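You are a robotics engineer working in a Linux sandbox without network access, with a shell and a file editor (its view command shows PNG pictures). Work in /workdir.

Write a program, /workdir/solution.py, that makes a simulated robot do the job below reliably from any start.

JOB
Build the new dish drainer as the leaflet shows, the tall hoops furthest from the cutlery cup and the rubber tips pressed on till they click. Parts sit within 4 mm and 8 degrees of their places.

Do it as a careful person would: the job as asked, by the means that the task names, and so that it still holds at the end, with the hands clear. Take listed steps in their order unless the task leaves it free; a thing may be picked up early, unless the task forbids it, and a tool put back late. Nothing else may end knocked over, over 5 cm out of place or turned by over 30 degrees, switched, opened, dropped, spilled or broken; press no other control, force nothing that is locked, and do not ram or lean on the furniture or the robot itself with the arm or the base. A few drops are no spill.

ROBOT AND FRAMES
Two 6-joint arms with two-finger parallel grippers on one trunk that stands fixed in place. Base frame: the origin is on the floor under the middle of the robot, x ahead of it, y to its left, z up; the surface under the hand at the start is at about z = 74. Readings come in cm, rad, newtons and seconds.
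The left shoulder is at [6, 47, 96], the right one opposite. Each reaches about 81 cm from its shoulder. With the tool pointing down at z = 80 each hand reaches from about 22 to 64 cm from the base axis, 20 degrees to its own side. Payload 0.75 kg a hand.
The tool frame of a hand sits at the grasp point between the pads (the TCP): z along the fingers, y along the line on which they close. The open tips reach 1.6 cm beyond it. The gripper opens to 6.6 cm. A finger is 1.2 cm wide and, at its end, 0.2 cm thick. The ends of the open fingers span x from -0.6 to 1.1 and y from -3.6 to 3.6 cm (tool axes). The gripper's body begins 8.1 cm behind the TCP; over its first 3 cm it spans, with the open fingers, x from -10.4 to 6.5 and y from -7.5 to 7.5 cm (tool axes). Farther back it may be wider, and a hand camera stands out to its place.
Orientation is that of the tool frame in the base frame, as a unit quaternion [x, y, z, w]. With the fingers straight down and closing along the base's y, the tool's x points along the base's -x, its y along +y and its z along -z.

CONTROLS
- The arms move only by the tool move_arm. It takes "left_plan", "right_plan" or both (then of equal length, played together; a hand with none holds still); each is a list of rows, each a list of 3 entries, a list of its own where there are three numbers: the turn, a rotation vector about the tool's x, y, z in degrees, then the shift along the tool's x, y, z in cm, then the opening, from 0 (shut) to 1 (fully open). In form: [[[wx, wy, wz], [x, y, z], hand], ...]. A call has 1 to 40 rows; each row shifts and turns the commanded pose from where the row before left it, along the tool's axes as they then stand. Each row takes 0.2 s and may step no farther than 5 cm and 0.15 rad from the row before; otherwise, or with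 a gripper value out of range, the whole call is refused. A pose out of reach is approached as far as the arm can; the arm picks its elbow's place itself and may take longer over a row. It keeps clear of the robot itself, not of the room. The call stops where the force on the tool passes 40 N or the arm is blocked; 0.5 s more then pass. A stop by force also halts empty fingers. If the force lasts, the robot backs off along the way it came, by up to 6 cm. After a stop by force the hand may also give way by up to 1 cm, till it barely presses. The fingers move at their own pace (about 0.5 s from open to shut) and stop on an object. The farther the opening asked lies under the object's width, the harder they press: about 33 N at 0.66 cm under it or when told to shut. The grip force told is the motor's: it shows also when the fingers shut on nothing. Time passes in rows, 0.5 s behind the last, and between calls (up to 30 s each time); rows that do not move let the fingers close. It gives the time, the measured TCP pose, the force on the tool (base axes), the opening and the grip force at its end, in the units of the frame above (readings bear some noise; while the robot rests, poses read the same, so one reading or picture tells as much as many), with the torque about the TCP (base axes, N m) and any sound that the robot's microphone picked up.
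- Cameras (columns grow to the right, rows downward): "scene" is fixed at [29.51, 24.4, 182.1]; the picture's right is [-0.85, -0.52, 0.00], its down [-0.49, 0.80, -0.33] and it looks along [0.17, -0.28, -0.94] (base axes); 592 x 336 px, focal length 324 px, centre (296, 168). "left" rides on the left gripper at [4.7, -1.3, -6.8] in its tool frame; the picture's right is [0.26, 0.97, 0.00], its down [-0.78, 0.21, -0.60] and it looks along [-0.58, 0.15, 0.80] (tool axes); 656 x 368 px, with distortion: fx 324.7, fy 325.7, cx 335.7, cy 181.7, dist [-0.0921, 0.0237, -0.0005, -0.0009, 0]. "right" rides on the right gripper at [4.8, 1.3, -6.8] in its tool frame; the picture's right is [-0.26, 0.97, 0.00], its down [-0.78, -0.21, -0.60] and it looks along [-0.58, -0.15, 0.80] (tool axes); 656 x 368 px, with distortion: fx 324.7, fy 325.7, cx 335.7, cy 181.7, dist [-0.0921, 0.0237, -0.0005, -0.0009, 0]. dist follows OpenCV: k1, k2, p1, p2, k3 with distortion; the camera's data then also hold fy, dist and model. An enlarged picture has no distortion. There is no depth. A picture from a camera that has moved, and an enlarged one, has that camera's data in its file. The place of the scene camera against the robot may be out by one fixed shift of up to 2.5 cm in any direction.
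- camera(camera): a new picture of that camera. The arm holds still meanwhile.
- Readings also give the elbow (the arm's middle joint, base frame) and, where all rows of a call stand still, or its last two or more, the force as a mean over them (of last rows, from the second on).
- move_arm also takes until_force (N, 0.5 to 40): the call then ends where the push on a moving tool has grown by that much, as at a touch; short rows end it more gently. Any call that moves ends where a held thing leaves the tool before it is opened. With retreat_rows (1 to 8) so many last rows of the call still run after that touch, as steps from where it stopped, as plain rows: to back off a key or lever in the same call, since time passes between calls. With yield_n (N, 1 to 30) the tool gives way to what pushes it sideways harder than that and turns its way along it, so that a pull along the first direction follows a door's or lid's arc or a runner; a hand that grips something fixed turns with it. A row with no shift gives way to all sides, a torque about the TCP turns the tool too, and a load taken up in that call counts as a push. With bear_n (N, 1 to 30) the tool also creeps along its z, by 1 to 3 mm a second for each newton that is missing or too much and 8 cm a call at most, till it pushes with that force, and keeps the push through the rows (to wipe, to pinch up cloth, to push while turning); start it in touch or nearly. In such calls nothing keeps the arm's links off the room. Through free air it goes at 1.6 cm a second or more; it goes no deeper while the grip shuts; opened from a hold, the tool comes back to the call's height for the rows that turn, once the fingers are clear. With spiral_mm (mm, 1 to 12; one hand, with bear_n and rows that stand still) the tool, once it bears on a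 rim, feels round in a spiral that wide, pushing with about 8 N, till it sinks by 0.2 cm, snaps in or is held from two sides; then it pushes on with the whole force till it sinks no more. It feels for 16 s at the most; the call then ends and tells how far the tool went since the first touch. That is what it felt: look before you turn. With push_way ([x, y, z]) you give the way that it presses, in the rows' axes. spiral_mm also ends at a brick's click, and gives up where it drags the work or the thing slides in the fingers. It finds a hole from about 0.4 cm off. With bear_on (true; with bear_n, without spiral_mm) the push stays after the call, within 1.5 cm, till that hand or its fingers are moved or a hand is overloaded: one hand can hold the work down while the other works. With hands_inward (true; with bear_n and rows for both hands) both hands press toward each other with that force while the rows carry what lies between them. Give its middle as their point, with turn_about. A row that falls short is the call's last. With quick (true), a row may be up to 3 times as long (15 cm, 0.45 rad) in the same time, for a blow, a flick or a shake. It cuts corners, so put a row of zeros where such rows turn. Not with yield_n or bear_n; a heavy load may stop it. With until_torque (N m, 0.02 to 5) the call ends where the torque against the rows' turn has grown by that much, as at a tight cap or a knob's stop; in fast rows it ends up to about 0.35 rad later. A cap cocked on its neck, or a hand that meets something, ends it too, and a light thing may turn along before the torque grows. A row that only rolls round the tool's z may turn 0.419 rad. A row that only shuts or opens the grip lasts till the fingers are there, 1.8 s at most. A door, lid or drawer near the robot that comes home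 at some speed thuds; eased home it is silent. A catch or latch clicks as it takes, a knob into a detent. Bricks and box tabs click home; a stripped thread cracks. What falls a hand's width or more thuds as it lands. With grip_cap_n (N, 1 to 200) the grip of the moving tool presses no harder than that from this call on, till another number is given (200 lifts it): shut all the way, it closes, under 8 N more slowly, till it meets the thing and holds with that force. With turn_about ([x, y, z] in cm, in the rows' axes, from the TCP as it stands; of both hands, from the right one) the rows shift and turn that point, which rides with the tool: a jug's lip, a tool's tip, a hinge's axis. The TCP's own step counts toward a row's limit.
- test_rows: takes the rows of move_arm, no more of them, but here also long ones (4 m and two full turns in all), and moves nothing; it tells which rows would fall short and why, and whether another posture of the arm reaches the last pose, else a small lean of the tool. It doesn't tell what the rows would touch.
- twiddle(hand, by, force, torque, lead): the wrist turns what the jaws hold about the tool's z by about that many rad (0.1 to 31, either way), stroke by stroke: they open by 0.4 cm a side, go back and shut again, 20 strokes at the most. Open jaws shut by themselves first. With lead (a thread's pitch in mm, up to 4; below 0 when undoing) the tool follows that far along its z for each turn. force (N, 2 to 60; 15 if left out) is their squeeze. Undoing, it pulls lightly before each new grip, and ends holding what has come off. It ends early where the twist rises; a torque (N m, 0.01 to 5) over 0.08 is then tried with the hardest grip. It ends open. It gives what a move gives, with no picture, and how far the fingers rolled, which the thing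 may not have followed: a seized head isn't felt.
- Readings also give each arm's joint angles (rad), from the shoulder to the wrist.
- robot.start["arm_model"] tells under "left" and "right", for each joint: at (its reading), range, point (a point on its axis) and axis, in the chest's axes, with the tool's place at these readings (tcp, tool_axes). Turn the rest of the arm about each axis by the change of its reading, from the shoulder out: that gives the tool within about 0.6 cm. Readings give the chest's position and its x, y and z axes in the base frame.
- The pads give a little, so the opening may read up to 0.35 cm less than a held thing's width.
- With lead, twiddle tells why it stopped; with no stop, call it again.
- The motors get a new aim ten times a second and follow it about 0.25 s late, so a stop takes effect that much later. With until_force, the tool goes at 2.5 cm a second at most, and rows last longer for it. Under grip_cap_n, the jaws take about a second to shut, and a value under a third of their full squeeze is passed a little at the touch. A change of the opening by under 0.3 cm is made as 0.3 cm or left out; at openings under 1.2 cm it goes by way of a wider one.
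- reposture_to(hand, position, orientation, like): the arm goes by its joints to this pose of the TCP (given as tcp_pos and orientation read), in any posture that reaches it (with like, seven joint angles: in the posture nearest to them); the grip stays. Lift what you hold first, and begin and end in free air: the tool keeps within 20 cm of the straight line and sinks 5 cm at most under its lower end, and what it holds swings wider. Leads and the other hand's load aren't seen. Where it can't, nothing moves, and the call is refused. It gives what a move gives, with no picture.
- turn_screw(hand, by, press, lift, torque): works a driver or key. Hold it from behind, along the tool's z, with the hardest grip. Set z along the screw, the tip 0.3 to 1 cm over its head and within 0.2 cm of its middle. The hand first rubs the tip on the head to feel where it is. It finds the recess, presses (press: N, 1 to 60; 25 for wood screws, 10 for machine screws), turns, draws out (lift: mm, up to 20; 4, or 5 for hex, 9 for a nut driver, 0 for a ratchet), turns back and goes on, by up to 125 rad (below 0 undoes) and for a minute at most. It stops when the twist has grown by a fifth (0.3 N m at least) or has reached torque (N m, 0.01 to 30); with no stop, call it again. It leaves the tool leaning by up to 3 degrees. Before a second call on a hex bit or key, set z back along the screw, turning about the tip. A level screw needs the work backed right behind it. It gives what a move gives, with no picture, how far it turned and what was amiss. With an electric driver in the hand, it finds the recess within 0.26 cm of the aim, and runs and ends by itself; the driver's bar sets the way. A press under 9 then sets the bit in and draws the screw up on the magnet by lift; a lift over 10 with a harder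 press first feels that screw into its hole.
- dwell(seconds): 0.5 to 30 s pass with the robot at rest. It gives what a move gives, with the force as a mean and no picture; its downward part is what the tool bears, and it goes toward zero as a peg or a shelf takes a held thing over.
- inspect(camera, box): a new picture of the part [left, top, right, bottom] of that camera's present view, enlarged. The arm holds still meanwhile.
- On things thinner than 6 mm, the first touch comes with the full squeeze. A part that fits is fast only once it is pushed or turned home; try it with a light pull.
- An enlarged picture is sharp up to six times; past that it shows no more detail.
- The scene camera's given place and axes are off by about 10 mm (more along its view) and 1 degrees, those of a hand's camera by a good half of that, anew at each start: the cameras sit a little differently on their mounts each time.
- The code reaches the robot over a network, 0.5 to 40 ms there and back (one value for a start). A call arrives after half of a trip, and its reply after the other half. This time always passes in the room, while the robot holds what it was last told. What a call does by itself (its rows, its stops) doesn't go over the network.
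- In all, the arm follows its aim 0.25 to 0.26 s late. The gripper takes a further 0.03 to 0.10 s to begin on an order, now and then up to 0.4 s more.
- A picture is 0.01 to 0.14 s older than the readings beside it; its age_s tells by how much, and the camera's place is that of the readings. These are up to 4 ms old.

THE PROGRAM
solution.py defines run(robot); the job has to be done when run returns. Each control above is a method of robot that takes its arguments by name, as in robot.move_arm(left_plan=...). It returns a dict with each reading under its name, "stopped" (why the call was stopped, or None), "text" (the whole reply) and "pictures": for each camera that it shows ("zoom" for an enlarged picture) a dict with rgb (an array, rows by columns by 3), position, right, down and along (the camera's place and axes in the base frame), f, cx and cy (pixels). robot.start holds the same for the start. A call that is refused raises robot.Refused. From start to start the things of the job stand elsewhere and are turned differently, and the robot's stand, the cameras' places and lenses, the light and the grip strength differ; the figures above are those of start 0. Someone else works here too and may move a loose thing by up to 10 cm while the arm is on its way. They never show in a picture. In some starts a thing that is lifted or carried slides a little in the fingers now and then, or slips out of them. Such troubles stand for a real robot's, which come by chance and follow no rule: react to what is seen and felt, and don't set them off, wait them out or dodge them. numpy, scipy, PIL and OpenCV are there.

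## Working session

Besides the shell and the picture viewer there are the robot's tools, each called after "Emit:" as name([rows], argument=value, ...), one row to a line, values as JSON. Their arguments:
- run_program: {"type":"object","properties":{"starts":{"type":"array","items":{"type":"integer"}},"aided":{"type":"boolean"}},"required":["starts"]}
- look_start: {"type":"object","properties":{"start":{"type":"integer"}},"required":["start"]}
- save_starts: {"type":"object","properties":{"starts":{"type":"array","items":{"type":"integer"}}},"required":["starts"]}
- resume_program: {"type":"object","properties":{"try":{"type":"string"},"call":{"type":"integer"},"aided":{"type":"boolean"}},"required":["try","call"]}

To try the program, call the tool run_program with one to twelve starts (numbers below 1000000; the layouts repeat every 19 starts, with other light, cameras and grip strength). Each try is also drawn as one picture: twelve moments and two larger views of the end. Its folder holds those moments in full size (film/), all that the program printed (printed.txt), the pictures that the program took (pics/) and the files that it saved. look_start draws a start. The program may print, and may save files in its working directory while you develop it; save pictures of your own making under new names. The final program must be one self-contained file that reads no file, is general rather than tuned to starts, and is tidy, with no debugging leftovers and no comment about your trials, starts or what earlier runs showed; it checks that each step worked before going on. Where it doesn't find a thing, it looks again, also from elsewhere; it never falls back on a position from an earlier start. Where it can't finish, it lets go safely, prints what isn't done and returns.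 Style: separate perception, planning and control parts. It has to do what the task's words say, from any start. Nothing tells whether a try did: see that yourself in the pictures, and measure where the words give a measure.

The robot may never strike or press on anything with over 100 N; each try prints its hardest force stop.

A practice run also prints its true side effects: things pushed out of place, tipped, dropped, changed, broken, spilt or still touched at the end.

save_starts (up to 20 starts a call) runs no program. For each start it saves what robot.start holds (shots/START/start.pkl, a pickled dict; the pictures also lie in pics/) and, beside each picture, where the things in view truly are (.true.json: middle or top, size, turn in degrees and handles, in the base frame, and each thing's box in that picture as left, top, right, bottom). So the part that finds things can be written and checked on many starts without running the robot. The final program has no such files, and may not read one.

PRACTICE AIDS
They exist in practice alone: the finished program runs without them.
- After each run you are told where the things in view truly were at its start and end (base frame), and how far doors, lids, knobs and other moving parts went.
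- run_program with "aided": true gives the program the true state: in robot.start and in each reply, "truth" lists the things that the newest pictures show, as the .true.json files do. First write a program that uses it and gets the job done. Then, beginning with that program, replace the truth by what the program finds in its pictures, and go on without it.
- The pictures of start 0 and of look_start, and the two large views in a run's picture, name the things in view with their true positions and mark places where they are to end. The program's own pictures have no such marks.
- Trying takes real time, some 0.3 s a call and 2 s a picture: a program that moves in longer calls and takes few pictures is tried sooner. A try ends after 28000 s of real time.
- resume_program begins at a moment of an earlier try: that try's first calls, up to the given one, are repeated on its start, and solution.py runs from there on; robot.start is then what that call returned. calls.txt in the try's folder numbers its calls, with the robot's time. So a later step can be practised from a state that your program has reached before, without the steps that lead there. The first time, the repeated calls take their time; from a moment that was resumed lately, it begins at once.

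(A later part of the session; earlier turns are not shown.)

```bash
        yield Grasp(kind, pose(turn, point) @ pose(None, [-0.15, 0, -depth]), width, risk + 0.5 * (depth - 0.4),
                    0.6 * slant ** 2 + 3 * turn[2, 1] ** 2 + 0.12 * np.hypot(*point[:2]))


@functools.cache
def grasps(kind):
    """All grasps of a kind of part, but for those that its turns give."""
    top, wire, wide = kind.body.high[2], 0.55, range(-60, 61, 15)
    leans, flat = (-30, -15, 0, 15, 30), (-90, -60, 60, 90)
    if kind in (TALL_HOOP, LOW_HOOP):
        bar, slope = top - wire / 2, unit([1, 0, 1])
        sites = [([x, 0, bar], Z, X, wire, wide, leans) for x in (0, 1.2, 2.3)]
        sites += [([2.5, 0, bar - 2] + 2 * slope, slope, cross(Y, slope), wire, range(-45, 46, 15), (-15, 0, 15), 0.2),
                  ([4.5, 0, bar - 3], X, Z, wire, range(-45, 46, 15), (0,), 0.3)]
        sites += [(*site, wire, (-40, -20, 0, 20, 40), flat, 0.5, (1.4,)) for site in [([0, 0, bar], Z, X), ([4.5, 0, bar - 3.5], X, Z)]]
    elif kind is HANDLE:
        sites = [([x, 0, top - 0.8], Z, X, 1.6, wide, leans) for x in (0, 1.6, 3.1)]
        sites += [([x, 0, top - 0.8], Z, X, 1.6, (-40, -20, 0, 20, 40), flat, 0.3, (1.1,)) for x in (0, 2.5)]
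    elif kind is POST:
        sites = [([0, 0, z], X, Z, 1.36, range(-45, 91, 15), (0,), 0.0, (0.4, 1.15)) for z in (10.2, 8.5, 6.3, 3.8)]
    elif kind is TIP:
        sites = [([0, 0, 1.15], X, Z, 1.86, range(-60, 91, 10), (0,), 0.0, (0.9, 1.15))]
    elif kind is DIVIDER:
        sites = [([x, 0, top - 0.9], Z, X, 0.36, range(-75, 76, 15)) for x in (0, 0.8)]
        sites += [([1.5, 0, z], X, Z, 0.36, range(-45, 46, 15), (0,), 0.2) for z in (2.0, 5.5)]
    else:
        x, y, z = kind.body.high - [0.15, 0.15, 0.75]
        sites = [([share * x, 0, z], Z, X, 2 * y + 0.3, wide) for share in (0, 0.45)]
        sites += [([x, 0, z], Z, Y, 0.3, wide, (0,), 0.3), ([x / 2, y, z], Z, X, 0.3, wide, (0,), 0.3),
                  ([-x / 2, y, z], Z, X, 0.3, wide, (0,), 0.3)]
    return [grasp for site in sites for grasp in pinches(kind, *site)]


def turns(kind):
    return np.array([pose(rot_z(2 * np.pi * k / kind.turns)) for k in range(kind.turns)])


def hands_apart(first, second, hand):
    """How far two hands stay from each other while a part goes from the first grasp, of this hand, to the second."""
    least = 1.5
    for back, other_back in [(0, 0), (0, STAND_OFF / 2), (STAND_OFF / 2, 0), (0, STAND_OFF), (STAND_OFF, 0)]:
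        for (body, frame), extra in zip(first.hand(hand, back), (0.6, 0.0)):
            points = np.vstack([apply(at, other.cloud) for other, at in second.hand(OTHER[hand], other_back)])
            least = body.clearance(frame, points, least + extra) - extra
            if least < 0:
                return least
    return least


# An arm with a grasp on a part that has the pose frame.
Hold = collections.namedtuple("Hold", "cost arm grasp frame")


class Stances:
    """The ways in which one arm can grip a part at one pose, or let it go there."""

    def __init__(self, space, choices, frame):
        kind, chain = choices[0].kind, space.arm.chain
        self.space, self.choices, self.frames, self.holds = space, choices, frame @ turns(kind), {}
        tools = self.frames @ np.array([grasp.frame for grasp in choices])[:, None]
        stops = np.array([tools] * 6)
        for stop, (back, rise) in zip(stops, [(0, 0), (0.5, 0), (1, 0), (0, 3), (0, kind.depth + 6), (1, 5)]):
            stop[..., :3, 3] += rise * Z - back * STAND_OFF * tools[..., :3, 2]
        self.postures = chain.reach(stops)
        room = chain.room(self.postures).min(axis=0)
        lowest = (tools[..., 2, :3] @ finger_body(2.0).corners.T).min(axis=-1) + tools[..., 2, 3]
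        usable = ((room > 0.01) & (abs(self.postures - self.postures[0]).max(axis=(0, -1)) < 0.9)
                  & (lowest > apply(frame, kind.body.corners)[:, 2].min() - 0.1))
        self.strain = np.where(usable, 3 * np.maximum(0.25 - room, 0) + 0.06 * self.postures[0, ..., 3] ** 2, np.inf)
        self.least = self.strain.min(axis=1)

    def hold(self, index):
        """The best hold with this one of the grasps; its cost is infinite if there is none."""
        if index not in self.holds:
            grasp = self.choices[index]
            best = Hold(np.inf, self.space.arm, grasp, None)
            for turn in np.argsort(self.strain[index]):
                if self.strain[index, turn] > best.cost - 0.2 or np.isinf(self.strain[index, turn]) or not grasp.fits:
                    break
                clearance = 0.9
                for q in self.postures[:4, index, turn]:
                    clearance = self.space.clearance(q, grasp.opening, clearance) if clearance > 0.15 else 0.0
                cost = self.strain[index, turn] + 4 * (0.9 - clearance) ** 2
                if clearance > 0.15 and cost < best.cost:
                    best = Hold(cost, self.space.arm, grasp, self.frames[turn])
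            self.holds[index] = best
        return self.holds[index]

    def best(self, extras, count):
        """The best holds, with these costs of their grasps added."""
        found = []
        for index in np.argsort(self.least + extras):
            bound = self.least[index] + extras[index]
            if np.isinf(bound) or sum(hold.cost < bound for hold in found) >= count:
                break
            hold = self.hold(index)
            found += [hold._replace(cost=hold.cost + extras[index])] * bool(np.isfinite(hold.cost))
        return sorted(found, key=lambda hold: hold.cost)[:count]
E
cat > src/56_plan.py <<'E'
# ======================================================================================
# Planning: how a part gets to its place
# ======================================================================================
# A part is held by first, and goes to second by this way: "insert", "rest" or "pass".
Plan = collections.namedtuple("Plan", "cost first way second")
NO_PLAN = Plan(np.inf, None, None, None)


def cheapest(plans):
    return min(plans, key=lambda plan: plan.cost, default=NO_PLAN)


class Planner:
    """Plans the way of one part to a pose: in one hand, from hand to hand, or by a rest on the table."""

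    PASS_COST, REST_COST = 1.6, 2.5

    def __init__(self, world, part, goal):
        self.world, self.part, self.goal, self.kind = world, part, goal, part.kind
        self.spaces = {hand: Space(world, arm, [part], [], loaded=False) for hand, arm in world.arms.items()}
        self.all = grasps(part.kind)
        if part.holder:
            now = part.grasp
            self.first, self.starts = [Grasp(self.kind, inverse(part.relative), now.width, now.risk, now.skew)], {}
            self.first[0].fits = True
        else:
            self.first, self.starts = self.all, self._stances(self.all, part.pose)

    def _stances(self, choices, frame, hands=HANDS):
        return {hand: Stances(self.spaces[hand], choices, frame) for hand in hands}

    def _carry(self, starts, choices, frame, way):
        """The best plan that takes the part to frame in one hand; without starts it is in that hand already."""
        best = NO_PLAN
        for hand, ends in self._stances(choices, frame, starts or [self.part.holder.hand]).items():
            extras = np.array([grasp.risk + grasp.skew for grasp in choices])
            bounds = extras + ends.least + (starts[hand].least if starts else 0)
            for index in np.argsort(bounds):
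                if bounds[index] >= best.cost - 0.1:
                    break
                end = ends.hold(index)
                if extras[index] + end.cost < best.cost:
                    start = starts[hand].hold(index) if starts else self._present()
                    best = cheapest([best, Plan(extras[index] + start.cost + end.cost, start, way, end)])
        return best

    def _present(self):
        return Hold(0.0, self.part.holder, self.first[0], self.part.pose)

    def _firsts(self, hand):
        if self.part.holder:
            return [self._present()] * (self.part.holder.hand == hand)
        return self.starts[hand].best(np.array([grasp.risk + 0.1 * grasp.skew for grasp in self.all]), 60)

    def meeting(self, first, second):
        """A pose of the part in the air at which the arms of these two holds can both grip it, or None."""
        holds = (first, second)
        a, b = (hold.grasp.frame for hold in holds)
        own = pose(axes(a[:3, 2] + b[:3, 2] + 1e-3 * a[:3, 0], a[:3, 2] - b[:3, 2]), (a[:3, 3] + b[:3, 3]) / 2)
        frames = np.array([pose(rot_z(yaw) @ rot_x(roll) @ axes(bearing(0, tilt), Y * SIDE[first.arm.hand]), [x, 0, 0])
                           for yaw in (-0.4, 0, 0.4) for roll in (-0.4, 0, 0.4) for tilt in np.arange(-0.6, 2.0, 0.3)
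                           for x in (30, 37, 44)]) @ inverse(own)
        frames[:, 2, 3] += self.world.table + 23
        postures = [hold.arm.chain.reach(frames @ np.array([hold.grasp.frame, backed(hold.grasp.frame, 9)])[:, None])
                    for hold in holds]
        room = np.min([hold.arm.chain.room(qs).min(axis=0) for hold, qs in zip(holds, postures)], axis=0)
        costs = sum(0.1 * qs[0, :, 3] ** 2 + 0.02 * qs[0, :, 5] ** 2 for qs in postures) - 2 * np.minimum(room, 0.45)
        for k in [k for k in np.argsort(costs) if room[k] > 0.08][:25]:
            stands = [(qs[0, k], hold.grasp.opening) for hold, qs in zip(holds, postures)]
            if all(self.spaces[hold.arm.hand].roomy(*stand) for hold, stand in zip(holds, stands)):
                if Space(self.world, second.arm, self.world.parts, first.arm.shape(*stands[0])).clearance(*stands[1]) > 0.3:
                    return frames[k]
        return None

    def _pass(self, hand, seconds, limit):
        """The best plan that costs less than limit and passes the part from this hand to one of these holds."""
        pairs, best = [], NO_PLAN._replace(cost=limit)
        firsts = self._firsts(hand)
        frames = turns(self.kind)[::max(1, self.kind.turns // 12)] @ np.array([hold.grasp.frame for hold in seconds])[:, None]
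        for first in firsts:
            spread = np.arccos(np.clip(frames[..., :3, 2] @ first.grasp.frame[:3, 2], -1, 1))
            apart = np.linalg.norm(frames[..., :3, 3] - first.grasp.frame[:3, 3], axis=-1)
            pairs += [(self.PASS_COST + first.cost + seconds[k].cost + 0.8 * max(1.3 - spread[k, turn], 0), first, k, turn)
                      for k, turn in np.argwhere((spread > 0.7) & (apart * np.sin(spread / 2) > 1.7))]
        for bound, first, k, turn in sorted(pairs, key=lambda pair: pair[0])[:2500]:
            if bound >= best.cost - 0.2:
                break
            grasp = copy.copy(seconds[k].grasp)
            grasp.frame = frames[k, turn]
            clearance = hands_apart(first.grasp, grasp, hand)
            cost, second = bound + 1.5 * (1.5 - clearance) ** 2, seconds[k]._replace(grasp=grasp)
            if clearance > 0.5 and cost < best.cost and (frame := self.meeting(first, second)) is not None:
                best = Plan(cost, first, "pass", second._replace(frame=frame))
        return best if best.way else NO_PLAN

    def _passes(self, limit):
        extras = np.array([grasp.risk + grasp.skew for grasp in self.all])
        for hand in HANDS:
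            if self._firsts(hand):
                seconds = Stances(self.spaces[OTHER[hand]], self.all, self.goal).best(extras, 60)
                if seconds:
                    yield self._pass(hand, seconds, limit)

    def _rests(self):
        """Plans that set the part down on the free table in front of the deck, where a hand can take it on."""
        size = self.kind.body.high[0]
        for u, v in sorted(itertools.product((0, -5, 5, -10, 10), (2.5, 5, 9)), key=lambda spot: abs(spot[0]) + abs(spot[1] - 5)):
            spot = self.world.deck @ pose(None, [u, -12 - size - v, 0])
            if spot[0, 3] - size > 23.5 and all(body.clearance(frame, spot[None, :3, 3], 9) > size + 3 for body, frame in self.world.things([self.part])):
                down = self._carry(self.starts, self.first, spot, "rest")
                if down.way and (on := self._carry(self._stances(self.all, spot), self.all, self.goal, "insert")).way:
                    yield down._replace(cost=self.REST_COST + down.cost + on.cost)

    def plan(self, limit=np.inf):
        """The best plan, if it costs less than limit."""
        best = self._carry(self.starts, self.first, self.goal, "insert")
        if self.kind is not TIP and min(best.cost, limit) > self.PASS_COST + 0.5:
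            best = cheapest([best, *self._passes(min(best.cost, limit))])
        if self.kind.stands and min(best.cost, limit) > self.REST_COST + 1.5:
            best = cheapest([best, *itertools.islice(self._rests(), 2)])
        return best
E
cat > src/70_arm.py <<'E'
# ======================================================================================
# Control: one arm
# ======================================================================================
class Arm:
    """Drives one arm by its joints, making up for their sag and friction."""

    SAG = np.array([0, 0.015, 0.010, 0.011, 0.007, 0])
    FRICTION = np.array([0.0045, 0.001, 0.0072, 0.0028, 0.0016, 0.0055])
    LOADED_FRICTION = np.array([0, 0.0095, 0, 0, 0, 0])
    STIFFNESS = 100 * np.array([120, 225, 200, 45, 70, 10])

    def __init__(self, robot, hand):
        self.robot, self.hand = robot, hand
        self.chain = Chain(hand, robot.start)
        self.camera = HandCamera(robot, hand, self.chain)
        self.read(robot.start)
        self.trim, self.way = np.zeros(6), np.zeros(6)
        self.aim, self.jaws, self.in_step = self.q, 1.0, False

    def read(self, reply):
        self.reply = reply
        self.q = joint_reading(reply, self.hand, self.chain)
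        self.opening = reply[self.hand + "_opening"]

    @property
    def tool(self):
        return self.chain.tool(self.q)

    def shape(self, q=None, opening=None):
        return arm_things(self.hand, self.chain, self.q if q is None else q, self.opening if opening is None else opening)

    def _aim_for(self, q):
        """The command that brings the joints to q, each coming the way it last went."""
        load = self.chain.load(q)
        return q - self.SAG * load + self.way * (self.FRICTION + self.LOADED_FRICTION * abs(load)) + self.trim

    def _rows(self, aim, pace):
        """Rows that take the command to these joint angles."""
        count = 1
        while True:
            poses = [self.chain.forward(self.aim + (aim - self.aim) * k / count) for k in range(count + 1)]
            steps = [inverse(a) @ b for a, b in zip(poses, poses[1:])]
            worst = max(np.max(np.divide(gap(np.eye(4), step), (4.8, 0.145))) for step in steps) / pace
            if worst <= 1:
                self.aim = aim
                return [[np.degrees(rotation_vector(step[:3, :3])).tolist(), step[:3, 3].tolist(), self.jaws]
                        for step in steps]
            count = max(count + 1, int(count * worst))

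    def _still(self, count):
        return [[[0, 0, 0], [0, 0, 0], self.jaws]] * count

    def _play(self, rows):
        for first in range(0, len(rows), 40):
            self.read(self.robot.move_arm(**{self.hand + "_plan": rows[first:first + 40]}))
            if self.reply["stopped"] or "out of reach" in self.reply["text"]:
                self.way[:], self.aim, self.in_step = 0, self.q, False
                raise Trouble(f"the {self.hand} arm stopped: {self.reply['stopped'] or 'out of reach'}")

    def synchronise(self):
        """Makes the robot's command the same as the one kept here. Needs free air."""
        self.trim[:] = 0
        self.aim = self._aim_for(self.q)
        tool = self.chain.forward(self.aim)
        try:
            self.read(self.robot.reposture_to(hand=self.hand, position=tool[:3, 3].tolist(),
                                              orientation=Rotation.from_matrix(tool[:3, :3]).as_quat().tolist(),
                                              like=np.insert(self.aim, 2, 0).tolist()))
            self.in_step = True
        except self.robot.Refused:
            self.aim = self.q

    def follow(self, path, pace=1.0, pause=0, learn=0.0):
        """Goes through these joint readings, with pause rows of rest at each."""
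        rows, last = [], self.q
        for q in path:
            self.way = np.clip((q - last) / 0.0015, -1, 1)
            rows += self._rows(self._aim_for(q), pace) + self._still(pause)
            last = q
        self._play(rows)
        self.trim = np.clip(self.trim + learn * (last - self.q), -0.02, 0.02)

    def readings_for(self, tool):
        return self.chain.exact(tool, self.q)

    def glide(self, tool, speed=6.0):
        """Goes to this pose along a straight line."""
        start, path = self.tool, [self.q]
        count = int(max(np.divide(gap(start, tool), (1.0, 0.08)))) + 1
        for k in range(1, count + 1):
            path.append(self.chain.exact(between(start, tool, k / count), path[-1]))
        if self.chain.room(np.array(path[1:])).min() < -0.12:
            raise Trouble(f"the {self.hand} arm cannot go straight there")
        self.follow(path[1:], speed / 24)

    def miss(self, tool, points):
        """By how much these points of the tool would have to move for it to be at this pose."""
        return apply(tool, points) - apply(self.tool, points)

    def settle(self, tool, points, tolerance, tries=6):
        """Brings these points of the tool within tolerance of their places. Gives the miss that is left."""
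        for attempt in range(tries + 1):
            miss = np.linalg.norm(self.miss(tool, points) * (1, 1, 0.4), axis=1).max()
            if miss < tolerance or attempt == tries:
                return miss
            self.follow([self.readings_for(tool)], learn=0.5)

    def bear(self, q, force):
        """Bends the soft joints so that the tool, held up at readings q, presses straight down with this force."""
        torques = -force * self.chain.jacobian(q)[2]
        self._play(self._rows(self._aim_for(q) + torques / self.STIFFNESS, 0.15))

    def set_jaws(self, opening):
        """Opens or shuts the jaws to this width."""
        jaws = float(np.clip(opening / FULL_OPENING, 0, 1))
        if jaws != self.jaws:
            self.jaws = jaws
            self._play(self._still(1))
E
cat > src/72_mover.py <<'E'
# ======================================================================================
# Control: moving through free air
# ======================================================================================
class Mover:
    """Takes the arms from place to place, clear of the things and of each other."""

    def __init__(self, world):
        self.world = world

    def withdraw(self, arm):
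        """Takes an arm out from among the things: an empty hand first back along its fingers, and then up."""
        space, held = Space(self.world, arm), self.world.held_by(arm)
        if space.clearance(arm.q, arm.opening) < 0.8 * ROOMY:
            if not held and space.clearance(arm.q, arm.opening) < 0.9:
                arm.glide(backed(arm.tool, STAND_OFF), 5)
            arm.glide(space.way_out(arm.tool, Z, arm.opening), 8)

    def travel(self, arm, q):
        """Goes to these readings. Tells whether there was a way."""
        if not arm.in_step:
            arm.synchronise()
        path = Space(self.world, arm).route(arm.q, q, arm.opening)
        if path is not None and abs(q - arm.q).max() > 0.002:
            arm.trim *= 0.3
            arm.follow(path, 0.7 if self.world.held_by(arm) else 1.0, pause=1, learn=0.5)
            arm.in_step &= bool(abs(arm.q - q).max() < 0.03)
        return path is not None

    def park(self, arm):
        """Takes an arm up and to its own side."""
        self.withdraw(arm)
        for x, y, z in [(30, 40, 34), (24, 46, 38), (38, 34, 38)]:
            if self.travel(arm, arm.chain.reach(pose(axes(-Z, Y), [x, -y * SIDE[arm.hand], self.world.table + z]))):
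                return
        raise Trouble(f"the {arm.hand} arm finds no way aside")

    def bring(self, arm, tool, onward=()):
        """Goes to this pose; the other arm makes room for that, and for going on to the onward poses."""
        other = self.world.other(arm)
        self.withdraw(arm)
        q = arm.chain.exact(tool, arm.chain.reach(tool))
        if not self.world.held_by(other):
            near = Space(self.world, arm, [*self.world.parts, DECK])
            alone = Space(self.world, arm, [*self.world.parts, DECK], [])
            postures = [q, *map(arm.chain.reach, onward)]
            if any(near.clearance(at, arm.opening) < alone.clearance(at, arm.opening) for at in postures):
                self.park(other)
            if self.travel(arm, q):
                return
            self.park(other)
        if not self.travel(arm, q):
            raise Trouble(f"the {arm.hand} arm finds no free way")
E
cat > src/74_inspector.py <<'E'
# ======================================================================================
# Control: looking
# ======================================================================================
class Inspector:
    """Moves the hands' cameras to good places and brings the world up to date from what they show."""

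    GOOD, FAIR = 0.65, 0.4

    def __init__(self, world, mover):
        self.world, self.mover, self.sights = world, mover, Sights(world)

    def _snap(self, arm, subject=None):
        if subject:
            reach = subject.body.box + np.sign(subject.body.box - subject.body.middle)
            view = arm.camera.zoom(apply(subject.guess, reach), arm.q)
        else:
            view = arm.camera.whole()
        view.blockers = self.world.robot_in_view(arm, view.q)
        return view

    def _free(self, arm):
        self.mover.withdraw(arm)
        arm.set_jaws(FULL_OPENING)

    def _visit(self, arm, ranked):
        """Goes to the best of these postures to which there is a way. Gives what is known after a look from there."""
        return next((known for q, known in ranked[:5] if self.mover.travel(arm, q)), None)

    def calibrate(self):
        """Finds the deck, and fits both arms and their cameras to pictures of its sockets from many postures."""
        world = self.world
        calibration = Calibration({hand: arm.camera for hand, arm in world.arms.items()})
        for hand, arm in world.arms.items():
            for attempt in range(40):
                if calibration.count(hand) >= 10:
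                    break
                found = bool(calibration.stays) and attempt % 8 < 7
                middle = calibration.deck[:3, 3] if found else np.array([46, 0, world.table])
                postures = self.sights.around(arm, middle + [-2, 0, 2], (24, 36), 1.0 if found else 0.6, 10, 5 if found else 3 + attempt / 2)
                if self._visit(arm, [(q, True) for q in itertools.islice(postures, 5)]):
                    if calibration.add(arm.camera.whole(), middle):
                        world.table, world.deck = calibration.table, calibration.deck
                        world.leaflet = stay_pose(calibration.stays[0], world.table)
            if calibration.count(hand) < 6:
                raise Trouble("the deck was not found")
            self.mover.park(arm)

    def seek(self, arms, middle, reach, wanted, upright):
        """Looks over the table within reach of middle, and takes the wanted parts that it finds into the world."""
        world = self.world
        low, high = np.r_[middle - reach, world.table], np.r_[middle + reach, world.table + 14]
        points = np.array(list(itertools.product(*np.linspace(middle - reach + 4, middle + reach - 4, 7).T, world.table + np.array([1, 8]))))
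        known, views = np.zeros((len(points), 3, 3)), []
        for arm in arms:
            self._free(arm)
            for _ in range(6 // len(arms)):
                after = self._visit(arm, self.sights.for_region(arm, points, known))
                if after is not None:
                    known = after
                    views.append(self._snap(arm))
        search = Search(views, low, high, world.table) if len(views) > 1 else None
        for kind, count in wanted.items():
            if search and count:
                world.parts += [Part(world, kind, frame) for frame in search.find(kind, count, world.things(), upright)]

    def measure(self, arm, subject, without, steepest=1.3, fewest=2):
        """The fit of a subject to new pictures from this arm, or None if it does not show."""
        self._free(arm)
        things, views, fit = self.world.things(without), [], None
        known = np.diag(1 / np.square(subject.spread))
        while len(views) < fewest + 2:
            known = self._visit(arm, self.sights.for_subject(arm, subject, things, known, steepest))
            if known is None:
                break
            views.append(covered(self._snap(arm, subject), things))
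            if len(views) >= fewest:
                fit = Fit(views, subject)
                if fit.quality < self.GOOD:
                    wide = Fit(views, subject._replace(spread=np.multiply(subject.spread, 3.5)))
                    fit = max(fit, Fit(views, subject._replace(guess=wide.pose)), key=lambda fit: fit.quality)
                if fit.quality > (self.GOOD if len(views) == fewest else self.FAIR) and fit.doubt < 0.07:
                    break
        return fit if fit and fit.quality > self.FAIR else None

    def in_hand(self, part):
        """Measures with the other hand's camera how a part sits in the fingers."""
        pivot = backed(part.holder.tool, -0.5)
        fit = self.measure(self.world.other(part.holder), Subject(part.body, part.pose, pivot, (0.05, 0.08, 0.04, 0.3, 0.15, 0.3), 0), [part])
        if not fit:
            raise Lost(part)
        part.pose = fit.pose

    def standing(self, arm, part, hidden):
        """Measures a part that stands upright with so much of its foot out of sight."""
        frame, turn = part.pose, 0.04 if part.kind.turns == 2 else 1e-3
        fit = self.measure(arm, Subject(part.body, frame, frame, (0.04, 0.04, turn, 0.15, 0.15, 0.3), frame[2, 3] + hidden), [part])
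        if not fit:
            raise Lost(part)
        part.pose = fit.pose

    def glance(self, arm, part):
        """Checks from where the hand stands that a part is still there, and corrects its pose a little."""
        frame = part.pose
        floor = frame[2, 3] + holder_height(part.kind) if lean(frame) < 0.2 else 0
        subject = Subject(part.body, frame, backed(arm.tool, -STAND_OFF), (0.02, 0.02, 0.03, 0.15, 0.2, 0.06), floor)
        fit = Fit([covered(self._snap(arm), self.world.things([part]))], subject)
        if fit.quality > self.FAIR:
            part.pose = fit.pose
        elif fit.count >= Fit.FEWEST:
            raise Lost(part)

    def deck(self, arm):
        """Checks where the deck stands, and finds it anew if it has been moved. Tells how far it has gone."""
        world, before = self.world, self.world.deck
        guess, spread = before, (1e-4, 1e-4, 0.008, 0.15, 0.15, 0.03)
        for _ in range(5):
            fit = self.measure(arm, Subject(HOLES, guess, guess, spread, 0), [DECK], 0.8, fewest=1)
            if fit:
                moved = np.linalg.norm((apply(fit.pose, HOLES.box) - apply(before, HOLES.box))[:, :2], axis=1).max()
                if moved > 0.15:
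                    world.deck = stay_pose([*fit.pose[:2, 3], heading(fit.pose)], world.table)
                return moved
            places, _ = find_rings(self._snap(arm), world.table + SOCKETS[0, 2], before[:2, 3], hidden=3)
            if pairs := match_sockets(places):
                guess = world.deck = stay_pose(pattern_stay(pairs[0], places[pairs[1]]), world.table)
        raise Trouble("the deck was not found again")
E
cat > src/76_handler.py <<'E'
# ======================================================================================
# Control: handling parts
# ======================================================================================
TCP = np.zeros((1, 3))


class Handler:
    """Picks parts up, passes them from hand to hand, sets them down and puts them in their seats."""

    def __init__(self, world, mover, inspector):
        self.world, self.mover, self.inspector = world, mover, inspector

    def _grip(self, arm, part, grasp):
        """Goes in from the stand-off and shuts the jaws on the part."""
        tool = part.pose @ grasp.frame
        arm.glide(backed(tool, STAND_OFF * 0.65), 5)
        arm.settle(backed(tool, STAND_OFF * 0.6), TCP, 0.1)
        arm.glide(tool, 3)
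        if np.linalg.norm(arm.miss(tool, TCP)) > 0.7 or arm.settle(tool, TCP, 0.12, tries=3) > 0.3:
            raise Trouble(f"the fingers did not get round the {part.kind.name}")
        arm.set_jaws(0)
        if not max(grasp.width - 0.55, 0.04) < arm.opening < grasp.width + 0.35:
            arm.set_jaws(grasp.opening)
            raise Trouble(f"the fingers did not close on the {part.kind.name}")

    def _let_go(self, part, placed):
        arm, opening = part.holder, part.grasp.opening
        part.pass_to(None, placed=placed)
        arm.set_jaws(opening)
        arm.glide(backed(arm.tool, STAND_OFF), 4)
        self.mover.withdraw(arm)

    def pick(self, part, hold):
        arm, grasp = hold.arm, hold.grasp
        part.pose = hold.frame
        tool = hold.frame @ grasp.frame
        ready = backed(tool, STAND_OFF)
        self.mover.withdraw(arm)
        arm.set_jaws(grasp.opening)
        self.mover.bring(arm, Space(self.world, arm, others=[]).way_out(ready, Z, grasp.opening), [ready, tool])
        arm.glide(ready, 8)
        self.inspector.glance(arm, part)
        self._grip(arm, part, grasp)
        part.pass_to(arm, grasp)
        arm.glide(shifted(arm.tool, 2.5 * Z), 4)
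        self.mover.withdraw(arm)

    def hand_over(self, part, hold):
        giver, taker, grasp = part.holder, hold.arm, hold.grasp
        self.mover.bring(giver, hold.frame @ inverse(part.relative))
        self.inspector.in_hand(part)
        if hands_apart(Grasp(part.kind, inverse(part.relative), part.grasp.width), grasp, giver.hand) < 0.3:
            raise Trouble(f"the {part.kind.name} has slid in the fingers")
        tool = part.pose @ grasp.frame
        taker.set_jaws(grasp.opening)
        self.mover.bring(taker, Space(self.world, taker).way_out(tool, -tool[:3, 2], grasp.opening, STAND_OFF))
        self._grip(taker, part, grasp)
        opening = part.grasp.opening
        part.pass_to(taker, grasp)
        giver.set_jaws(opening)
        giver.glide(Space(self.world, giver).way_out(giver.tool, -giver.tool[:3, 2], opening, STAND_OFF), 5)

    def _over(self, part, frame, height):
        """The tool pose that holds the part so high over this pose."""
        return shifted(frame, height * Z) @ inverse(part.relative)

    def _bring_over(self, part, frame, height):
        arm, low = part.holder, self._over(part, frame, height)
        above = Space(self.world, arm, others=[]).way_out(low, Z, arm.opening)
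        self.mover.bring(arm, above, [low, self._over(part, frame, 0), backed(self._over(part, frame, 0), STAND_OFF)])

    def set_down(self, part, hold):
        arm = part.holder
        self._bring_over(part, hold.frame, 3)
        self.inspector.in_hand(part)
        arm.glide(self._over(part, hold.frame, 0.6), 5)
        arm.glide(self._over(part, hold.frame, -0.1), 2)
        part.pose = hold.frame
        self._let_go(part, placed=False)
        self.inspector.standing(self.world.other(arm), part, 0)

    def _goal(self, part, seat):
        """The seat's pose, turned as the part is."""
        return min(self.world.seat_pose(seat) @ turns(part.kind), key=lambda frame: gap(frame, part.pose)[1])

    def _lower(self, part, goal):
        """Lowers a part into its seat as far as it goes freely. Gives the height that is left."""
        arm, depth = part.holder, part.kind.depth
        feet = apply(part.relative, part.body.box[::2])
        arm.glide(self._over(part, goal, depth + 0.6), 4)
        arm.settle(self._over(part, goal, depth + 0.35), feet, 0.06)
        heights = [0.5] if part.kind is TIP else [*np.arange(depth - 1.0, 0.5, -2.2), -0.35]
        for height in heights:
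            arm.glide(self._over(part, goal, height), 3)
            left = apply(part.pose, part.body.box[::2])[:, 2].mean() - goal[2, 3]
            if left > height + 0.8:
                break
        return left

    def _press(self, part, goal):
        """Presses a tip harder and harder till it clicks."""
        arm, clicked = part.holder, False
        q = arm.readings_for(self._over(part, goal, 0))
        for force in (6, 12, 17, 22, 27):
            arm.bear(q, force)
            if clicked := "click" in arm.reply["text"]:
                break
        arm.bear(arm.q, 0)
        return clicked

    def insert(self, part, seat, hold):
        arm, observer = part.holder, self.world.other(part.holder)
        self._bring_over(part, hold.frame, part.kind.depth + 2)
        if seat.base:
            self.inspector.standing(observer, seat.base.part, seat.base.kind.depth + 0.1)
        elif self.inspector.deck(observer) > 1.0:
            raise Trouble("the deck has been moved")
        arm.glide(self._over(part, self._goal(part, seat), part.kind.depth + 2), 8)
        before = part.relative
        self.inspector.in_hand(part)
        if np.linalg.norm(apply(before, part.body.box) - apply(part.relative, part.body.box), axis=1).max() > 1.2:
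            raise Trouble(f"the {part.kind.name} has slid in the fingers")
        goal = self._goal(part, seat)
        if self._lower(part, goal) > (1.2 if part.kind is TIP else 0.5):
            arm.glide(self._over(part, goal, part.kind.depth + 2), 4)
            raise Trouble(f"the {part.kind.name} did not go in")
        if part.kind is TIP and not self._press(part, goal):
            print("no click")
        part.pose = goal
        self._let_go(part, placed=True)
        self.inspector.standing(observer, part, 0 if part.kind is TIP else part.kind.depth + 0.1)
E
cat > src/90_job.py <<'E'
# ======================================================================================
# The job
# ======================================================================================
class Job:
    def __init__(self, robot):
        self.world = World({hand: Arm(robot, hand) for hand in HANDS})
        self.mover = Mover(self.world)
        self.inspector = Inspector(self.world, self.mover)
        self.handler = Handler(self.world, self.mover, self.inspector)
        self.seats = leaflet_steps()

    def missing(self):
        wanted = collections.Counter(seat.kind for seat in self.seats)
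        return wanted - collections.Counter(part.kind for part in self.world.parts)

    def survey(self):
        """Finds all parts on their trays."""
        world = self.world
        for attempt in range(4):
            for hand, (place, kinds) in TRAYS.items():
                wanted = {kind: self.missing()[kind] for kind in kinds if self.missing()[kind]}
                if wanted:
                    middle = apply(world.leaflet, [*place, 0])[:2]
                    self.inspector.seek([world.arms[hand]], middle, np.array([20, 17]) + 3 * attempt, wanted, upright=True)
        if self.missing():
            raise Trouble("not found: " + ", ".join(kind.name for kind in self.missing()))
        world.unknown = []

    def seated(self, seat):
        """Whether the seat's part sits as it should."""
        part, goal = seat.part, self.world.seat_pose(seat)
        offset = apply(part.pose, part.body.middle) - apply(goal, part.body.middle)
        turn = abs(wrapped(heading(inverse(goal) @ part.pose), np.pi)) if part.kind.turns == 2 else 0
        return np.linalg.norm(offset) < 0.36 and max(turn, lean(inverse(goal) @ part.pose)) < np.radians(6.5)

    def choose(self, seat):
        """The part to go on with, and the best plan for it."""
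        world, best, chosen = self.world, NO_PLAN, None
        loose = [part for part in world.parts if part.kind is seat.kind and not part.placed]
        for part in [part for part in loose if part.holder] or sorted(loose, key=lambda part: part.pose[0, 3]):
            plan = Planner(world, part, world.seat_pose(seat)).plan(best.cost - 0.3)
            if plan.cost < best.cost - 0.3:
                best, chosen = plan, part
        if not chosen:
            raise Trouble(f"no way was found to bring the {seat.kind.name} to its place")
        return chosen, best

    def advance(self, seat):
        """Does the next step toward filling a seat."""
        part, plan = self.choose(seat)
        if not part.holder:
            self.handler.pick(part, plan.first)
        elif plan.way == "pass":
            self.handler.hand_over(part, plan.second)
        elif plan.way == "rest":
            self.handler.set_down(part, plan.second)
        else:
            self.handler.insert(part, seat, plan.second)
            seat.part = part
            if not self.seated(seat):
                seat.part = None
                part.pass_to(None)
                raise Trouble(f"the {part.kind.name} does not sit right")

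    def fill(self, seat):
        for _ in range(12):
            try:
                self.advance(seat)
            except Lost:
                raise
            except Trouble as trouble:
                print(f"Trying again: {trouble}.")
            if seat.part:
                return
        raise Trouble(f"the {seat.kind.name} could not be put in")

    def run(self):
        for arm in self.world.arms.values():
            self.mover.park(arm)
        self.inspector.calibrate()
        self.survey()
        for seat in self.seats:
            self.fill(seat)
        for arm in self.world.arms.values():
            self.mover.park(arm)


def run(robot):
    Job(robot).run()
E
python3 - <<'E'
s=open('/workdir/src/00_head.py').read()
s+='''

class Lost(Trouble):
    """A part is not where it was thought to be."""

    def __init__(self, part):
        super().__init__(f"the {part.kind.name} is not where it was")
        self.part = part
'''
open('/workdir/src/00_head.py','w').write(s)
s=open('/workdir/src/20_kit.py').read()
s=s.replace("block((-17.5, -12, 0), (17.5, 12, 2.0))","block((-17.5, -12, 0), (17.5, 12, DECK_FLOOR))")
open('/workdir/src/20_kit.py','w').write(s)
E
python3 build.py && cat > dev/sim.py <<'E'
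"""offline planning check on the true layouts"""
import sys,pickle,json,glob,time; sys.path.insert(0,'/workdir/dev')
from core import *
np.set_printoptions(precision=2,suppress=True,linewidth=200)
class Fake:
    def __init__(s,n): s.start=pickle.load(open(f'/workdir/shots/{n}/start.pkl','rb'))
def layout(n):
    t={}
    for f in glob.glob(f'/workdir/shots/{n}/pics/*.true.json'):
        d=json.load(open(f)); d=d if isinstance(d,list) else d['things']
        for o in d: t[(o['name'],tuple(o['centre']))]=o
    t=list(t.values()); job=Job(Fake(n)); w=job.world; w.unknown=[]
    P=lambda o,z,dy=0: pose(rot_z(np.radians(o['yaw']+dy)),[*o['centre'][:2],z])
    w.deck=w.leaflet=P([o for o in t if 'deck' in o['name']][0],74)
    hs=[o for o in t if 'handle' in o['name']]
    for h in hs:
        F=P(h,74.4,90)
        for k,kind in enumerate([HANDLE,LOW_HOOP,TALL_HOOP,LOW_HOOP,TALL_HOOP]): w.parts.append(Part(w,kind,F@pose(None,[0,4.3*k,0])))
    F=P([o for o in t if 'cup' in o['name']][0],74.4,90)
    for kind,x,y,a in [(CUP,0,0,0),(DISH,-3.1,-12,0),(DIVIDER,5.5,-12,90)]+[(POST,12.3,2-5.5*k,0) for k in range(3)]+[(TIP,-11.6,2-5.5*k,0) for k in range(3)]:
        w.parts.append(Part(w,kind,F@pose(rot_z(np.radians(a)),[x,y,0])))
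    for a in w.arms.values(): a.q=a.chain.reach(pose(axes(-Z,Y),[30,-40*SIDE[a.hand],108]))
    return job
def desc(h):
    g=h.grasp.frame; T=h.frame@g
    return '%s(%.1f,%.1f p%d l%d c%.1f)'%(h.arm.hand[0],*apply(g,[.15,0,.6])[[0,2]],np.degrees(np.arccos(np.clip(-g[2,2],-1,1))),np.degrees(np.arcsin(abs(g[2,1]))),h.cost)
def play(n,verbose=True):
    job=layout(n); w=job.world; out=[]
    for seat in job.seats:
        t=time.time(); txt=''
        for k in range(6):
            try: part,plan=job.choose(seat)
            except Trouble: txt+=' FAIL'; part=[p for p in w.parts if p.kind is seat.kind and not p.placed][0]; plan=None
            if plan is None or (part.holder and plan.way=='insert'):
                if plan: txt+=' in '+desc(plan.second)
                part.pass_to(None,placed=True); part.pose=w.seat_pose(seat); seat.part=part; break
            if not part.holder:
                txt+=' [%.1f] pick '%plan.cost+desc(plan.first); h=plan.first; part.pose=h.frame
            elif plan.way=='rest':
                txt+=' rest'; part.pass_to(None); part.pose=plan.second.frame; continue
            else: h=plan.second; txt+=' pass'; part.pose=h.frame
            part.pass_to(None); h.arm.q=h.arm.chain.exact(h.frame@h.grasp.frame,h.arm.chain.reach(h.frame@h.grasp.frame)); part.pass_to(h.arm,h.grasp)
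        out.append(txt)
        if verbose or 'FAIL' in txt: print(n,seat.kind.name,txt,'%.1fs'%(time.time()-t),flush=True)
    return out
if __name__=='__main__':
    for n in map(int,sys.argv[1:]): play(n)
E
timeout 500 python3 dev/sim.py 15
```

```text
15 handle  [0.0] pick l(0.1,5.0 p14 l0 c0.0) in l(0.1,5.0 p14 l0 c0.0) 0.3s
15 handle  [3.3] pick l(3.3,5.5 p29 l0 c0.4) pass in r(0.1,5.0 p44 l0 c0.1) 0.5s
15 tall hoop  [0.0] pick l(-0.1,9.3 p14 l0 c0.0) in l(-0.1,9.3 p14 l0 c0.0) 0.2s
15 tall hoop  [0.6] pick l(-0.1,9.9 p14 l0 c0.0) in l(-0.1,9.9 p14 l0 c0.2) 0.2s
15 tall hoop  [0.6] pick l(0.1,9.9 p14 l0 c0.0) in l(0.1,9.9 p14 l0 c0.2) 0.1s
15 tall hoop  [0.7] pick l(2.4,9.9 p14 l0 c0.0) in l(2.4,9.9 p14 l0 c0.0) 0.1s
15 low hoop  [2.0] pick l(4.2,5.7 p46 l10 c0.2) in l(4.2,5.7 p46 l10 c0.4) 0.6s
15 low hoop  [1.2] pick l(2.5,6.3 p29 l0 c0.3) in l(2.5,6.3 p29 l0 c0.2) 0.2s
15 low hoop  [1.4] pick l(4.1,5.8 p29 l0 c0.0) in l(4.1,5.8 p30 l0 c0.3) 0.1s
15 low hoop  [2.4] pick l(4.1,5.8 p32 l10 c0.5) in l(4.1,5.8 p32 l10 c0.7) 0.3s
15 post  [4.0] pick r(0.5,6.6 p60 l0 c1.1) pass in l(-0.4,10.6 p45 l0 c0.0) 2.5s
15 post  FAIL 0.8s
15 post  [1.0] pick r(-0.1,10.1 p45 l0 c0.0) in r(-0.1,10.1 p45 l0 c0.6) 0.1s
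15 tip  [4.2] pick r(0.1,1.7 p10 l0 c0.0) rest [1.2] pick l(0.4,1.6 p40 l0 c0.6) in l(0.4,1.6 p40 l0 c0.0) 0.8s
15 tip  [4.7] pick r(0.1,1.7 p10 l0 c0.0) rest [1.7] pick l(0.4,1.5 p50 l0 c0.7) in l(0.4,1.5 p50 l0 c0.1) 0.9s
15 tip  [0.9] pick r(0.2,1.3 p50 l0 c0.2) in r(0.2,1.3 p49 l0 c0.1) 0.0s
15 sponge dish  FAIL 0.7s
15 cup  [0.1] pick r(0.1,6.9 p14 l0 c0.0) in r(0.1,6.9 p15 l0 c0.1) 0.0s
15 divider  [0.2] pick r(0.1,8.7 p29 l0 c0.0) in r(0.1,8.7 p29 l0 c0.0) 0.0s
```

```bash
cd /workdir; ls; wc -l src/*.py
```

```text
build.py
dev
mont.py
pics
runs
shots
solution.py
src
start0
tile.py
view
    33 src/00_head.py
    98 src/10_geometry.py
    76 src/15_body.py
    75 src/20_kit.py
    40 src/25_robot_shape.py
    91 src/30_kinematics.py
   125 src/40_view.py
   211 src/42_calib.py
   168 src/44_fit.py
    87 src/46_search.py
   133 src/50_world.py
    59 src/52_sights.py
   128 src/54_grasps.py
   121 src/56_plan.py
   118 src/70_arm.py
    52 src/72_mover.py
   126 src/74_inspector.py
   131 src/76_handler.py
    89 src/90_job.py
  1961 total
```

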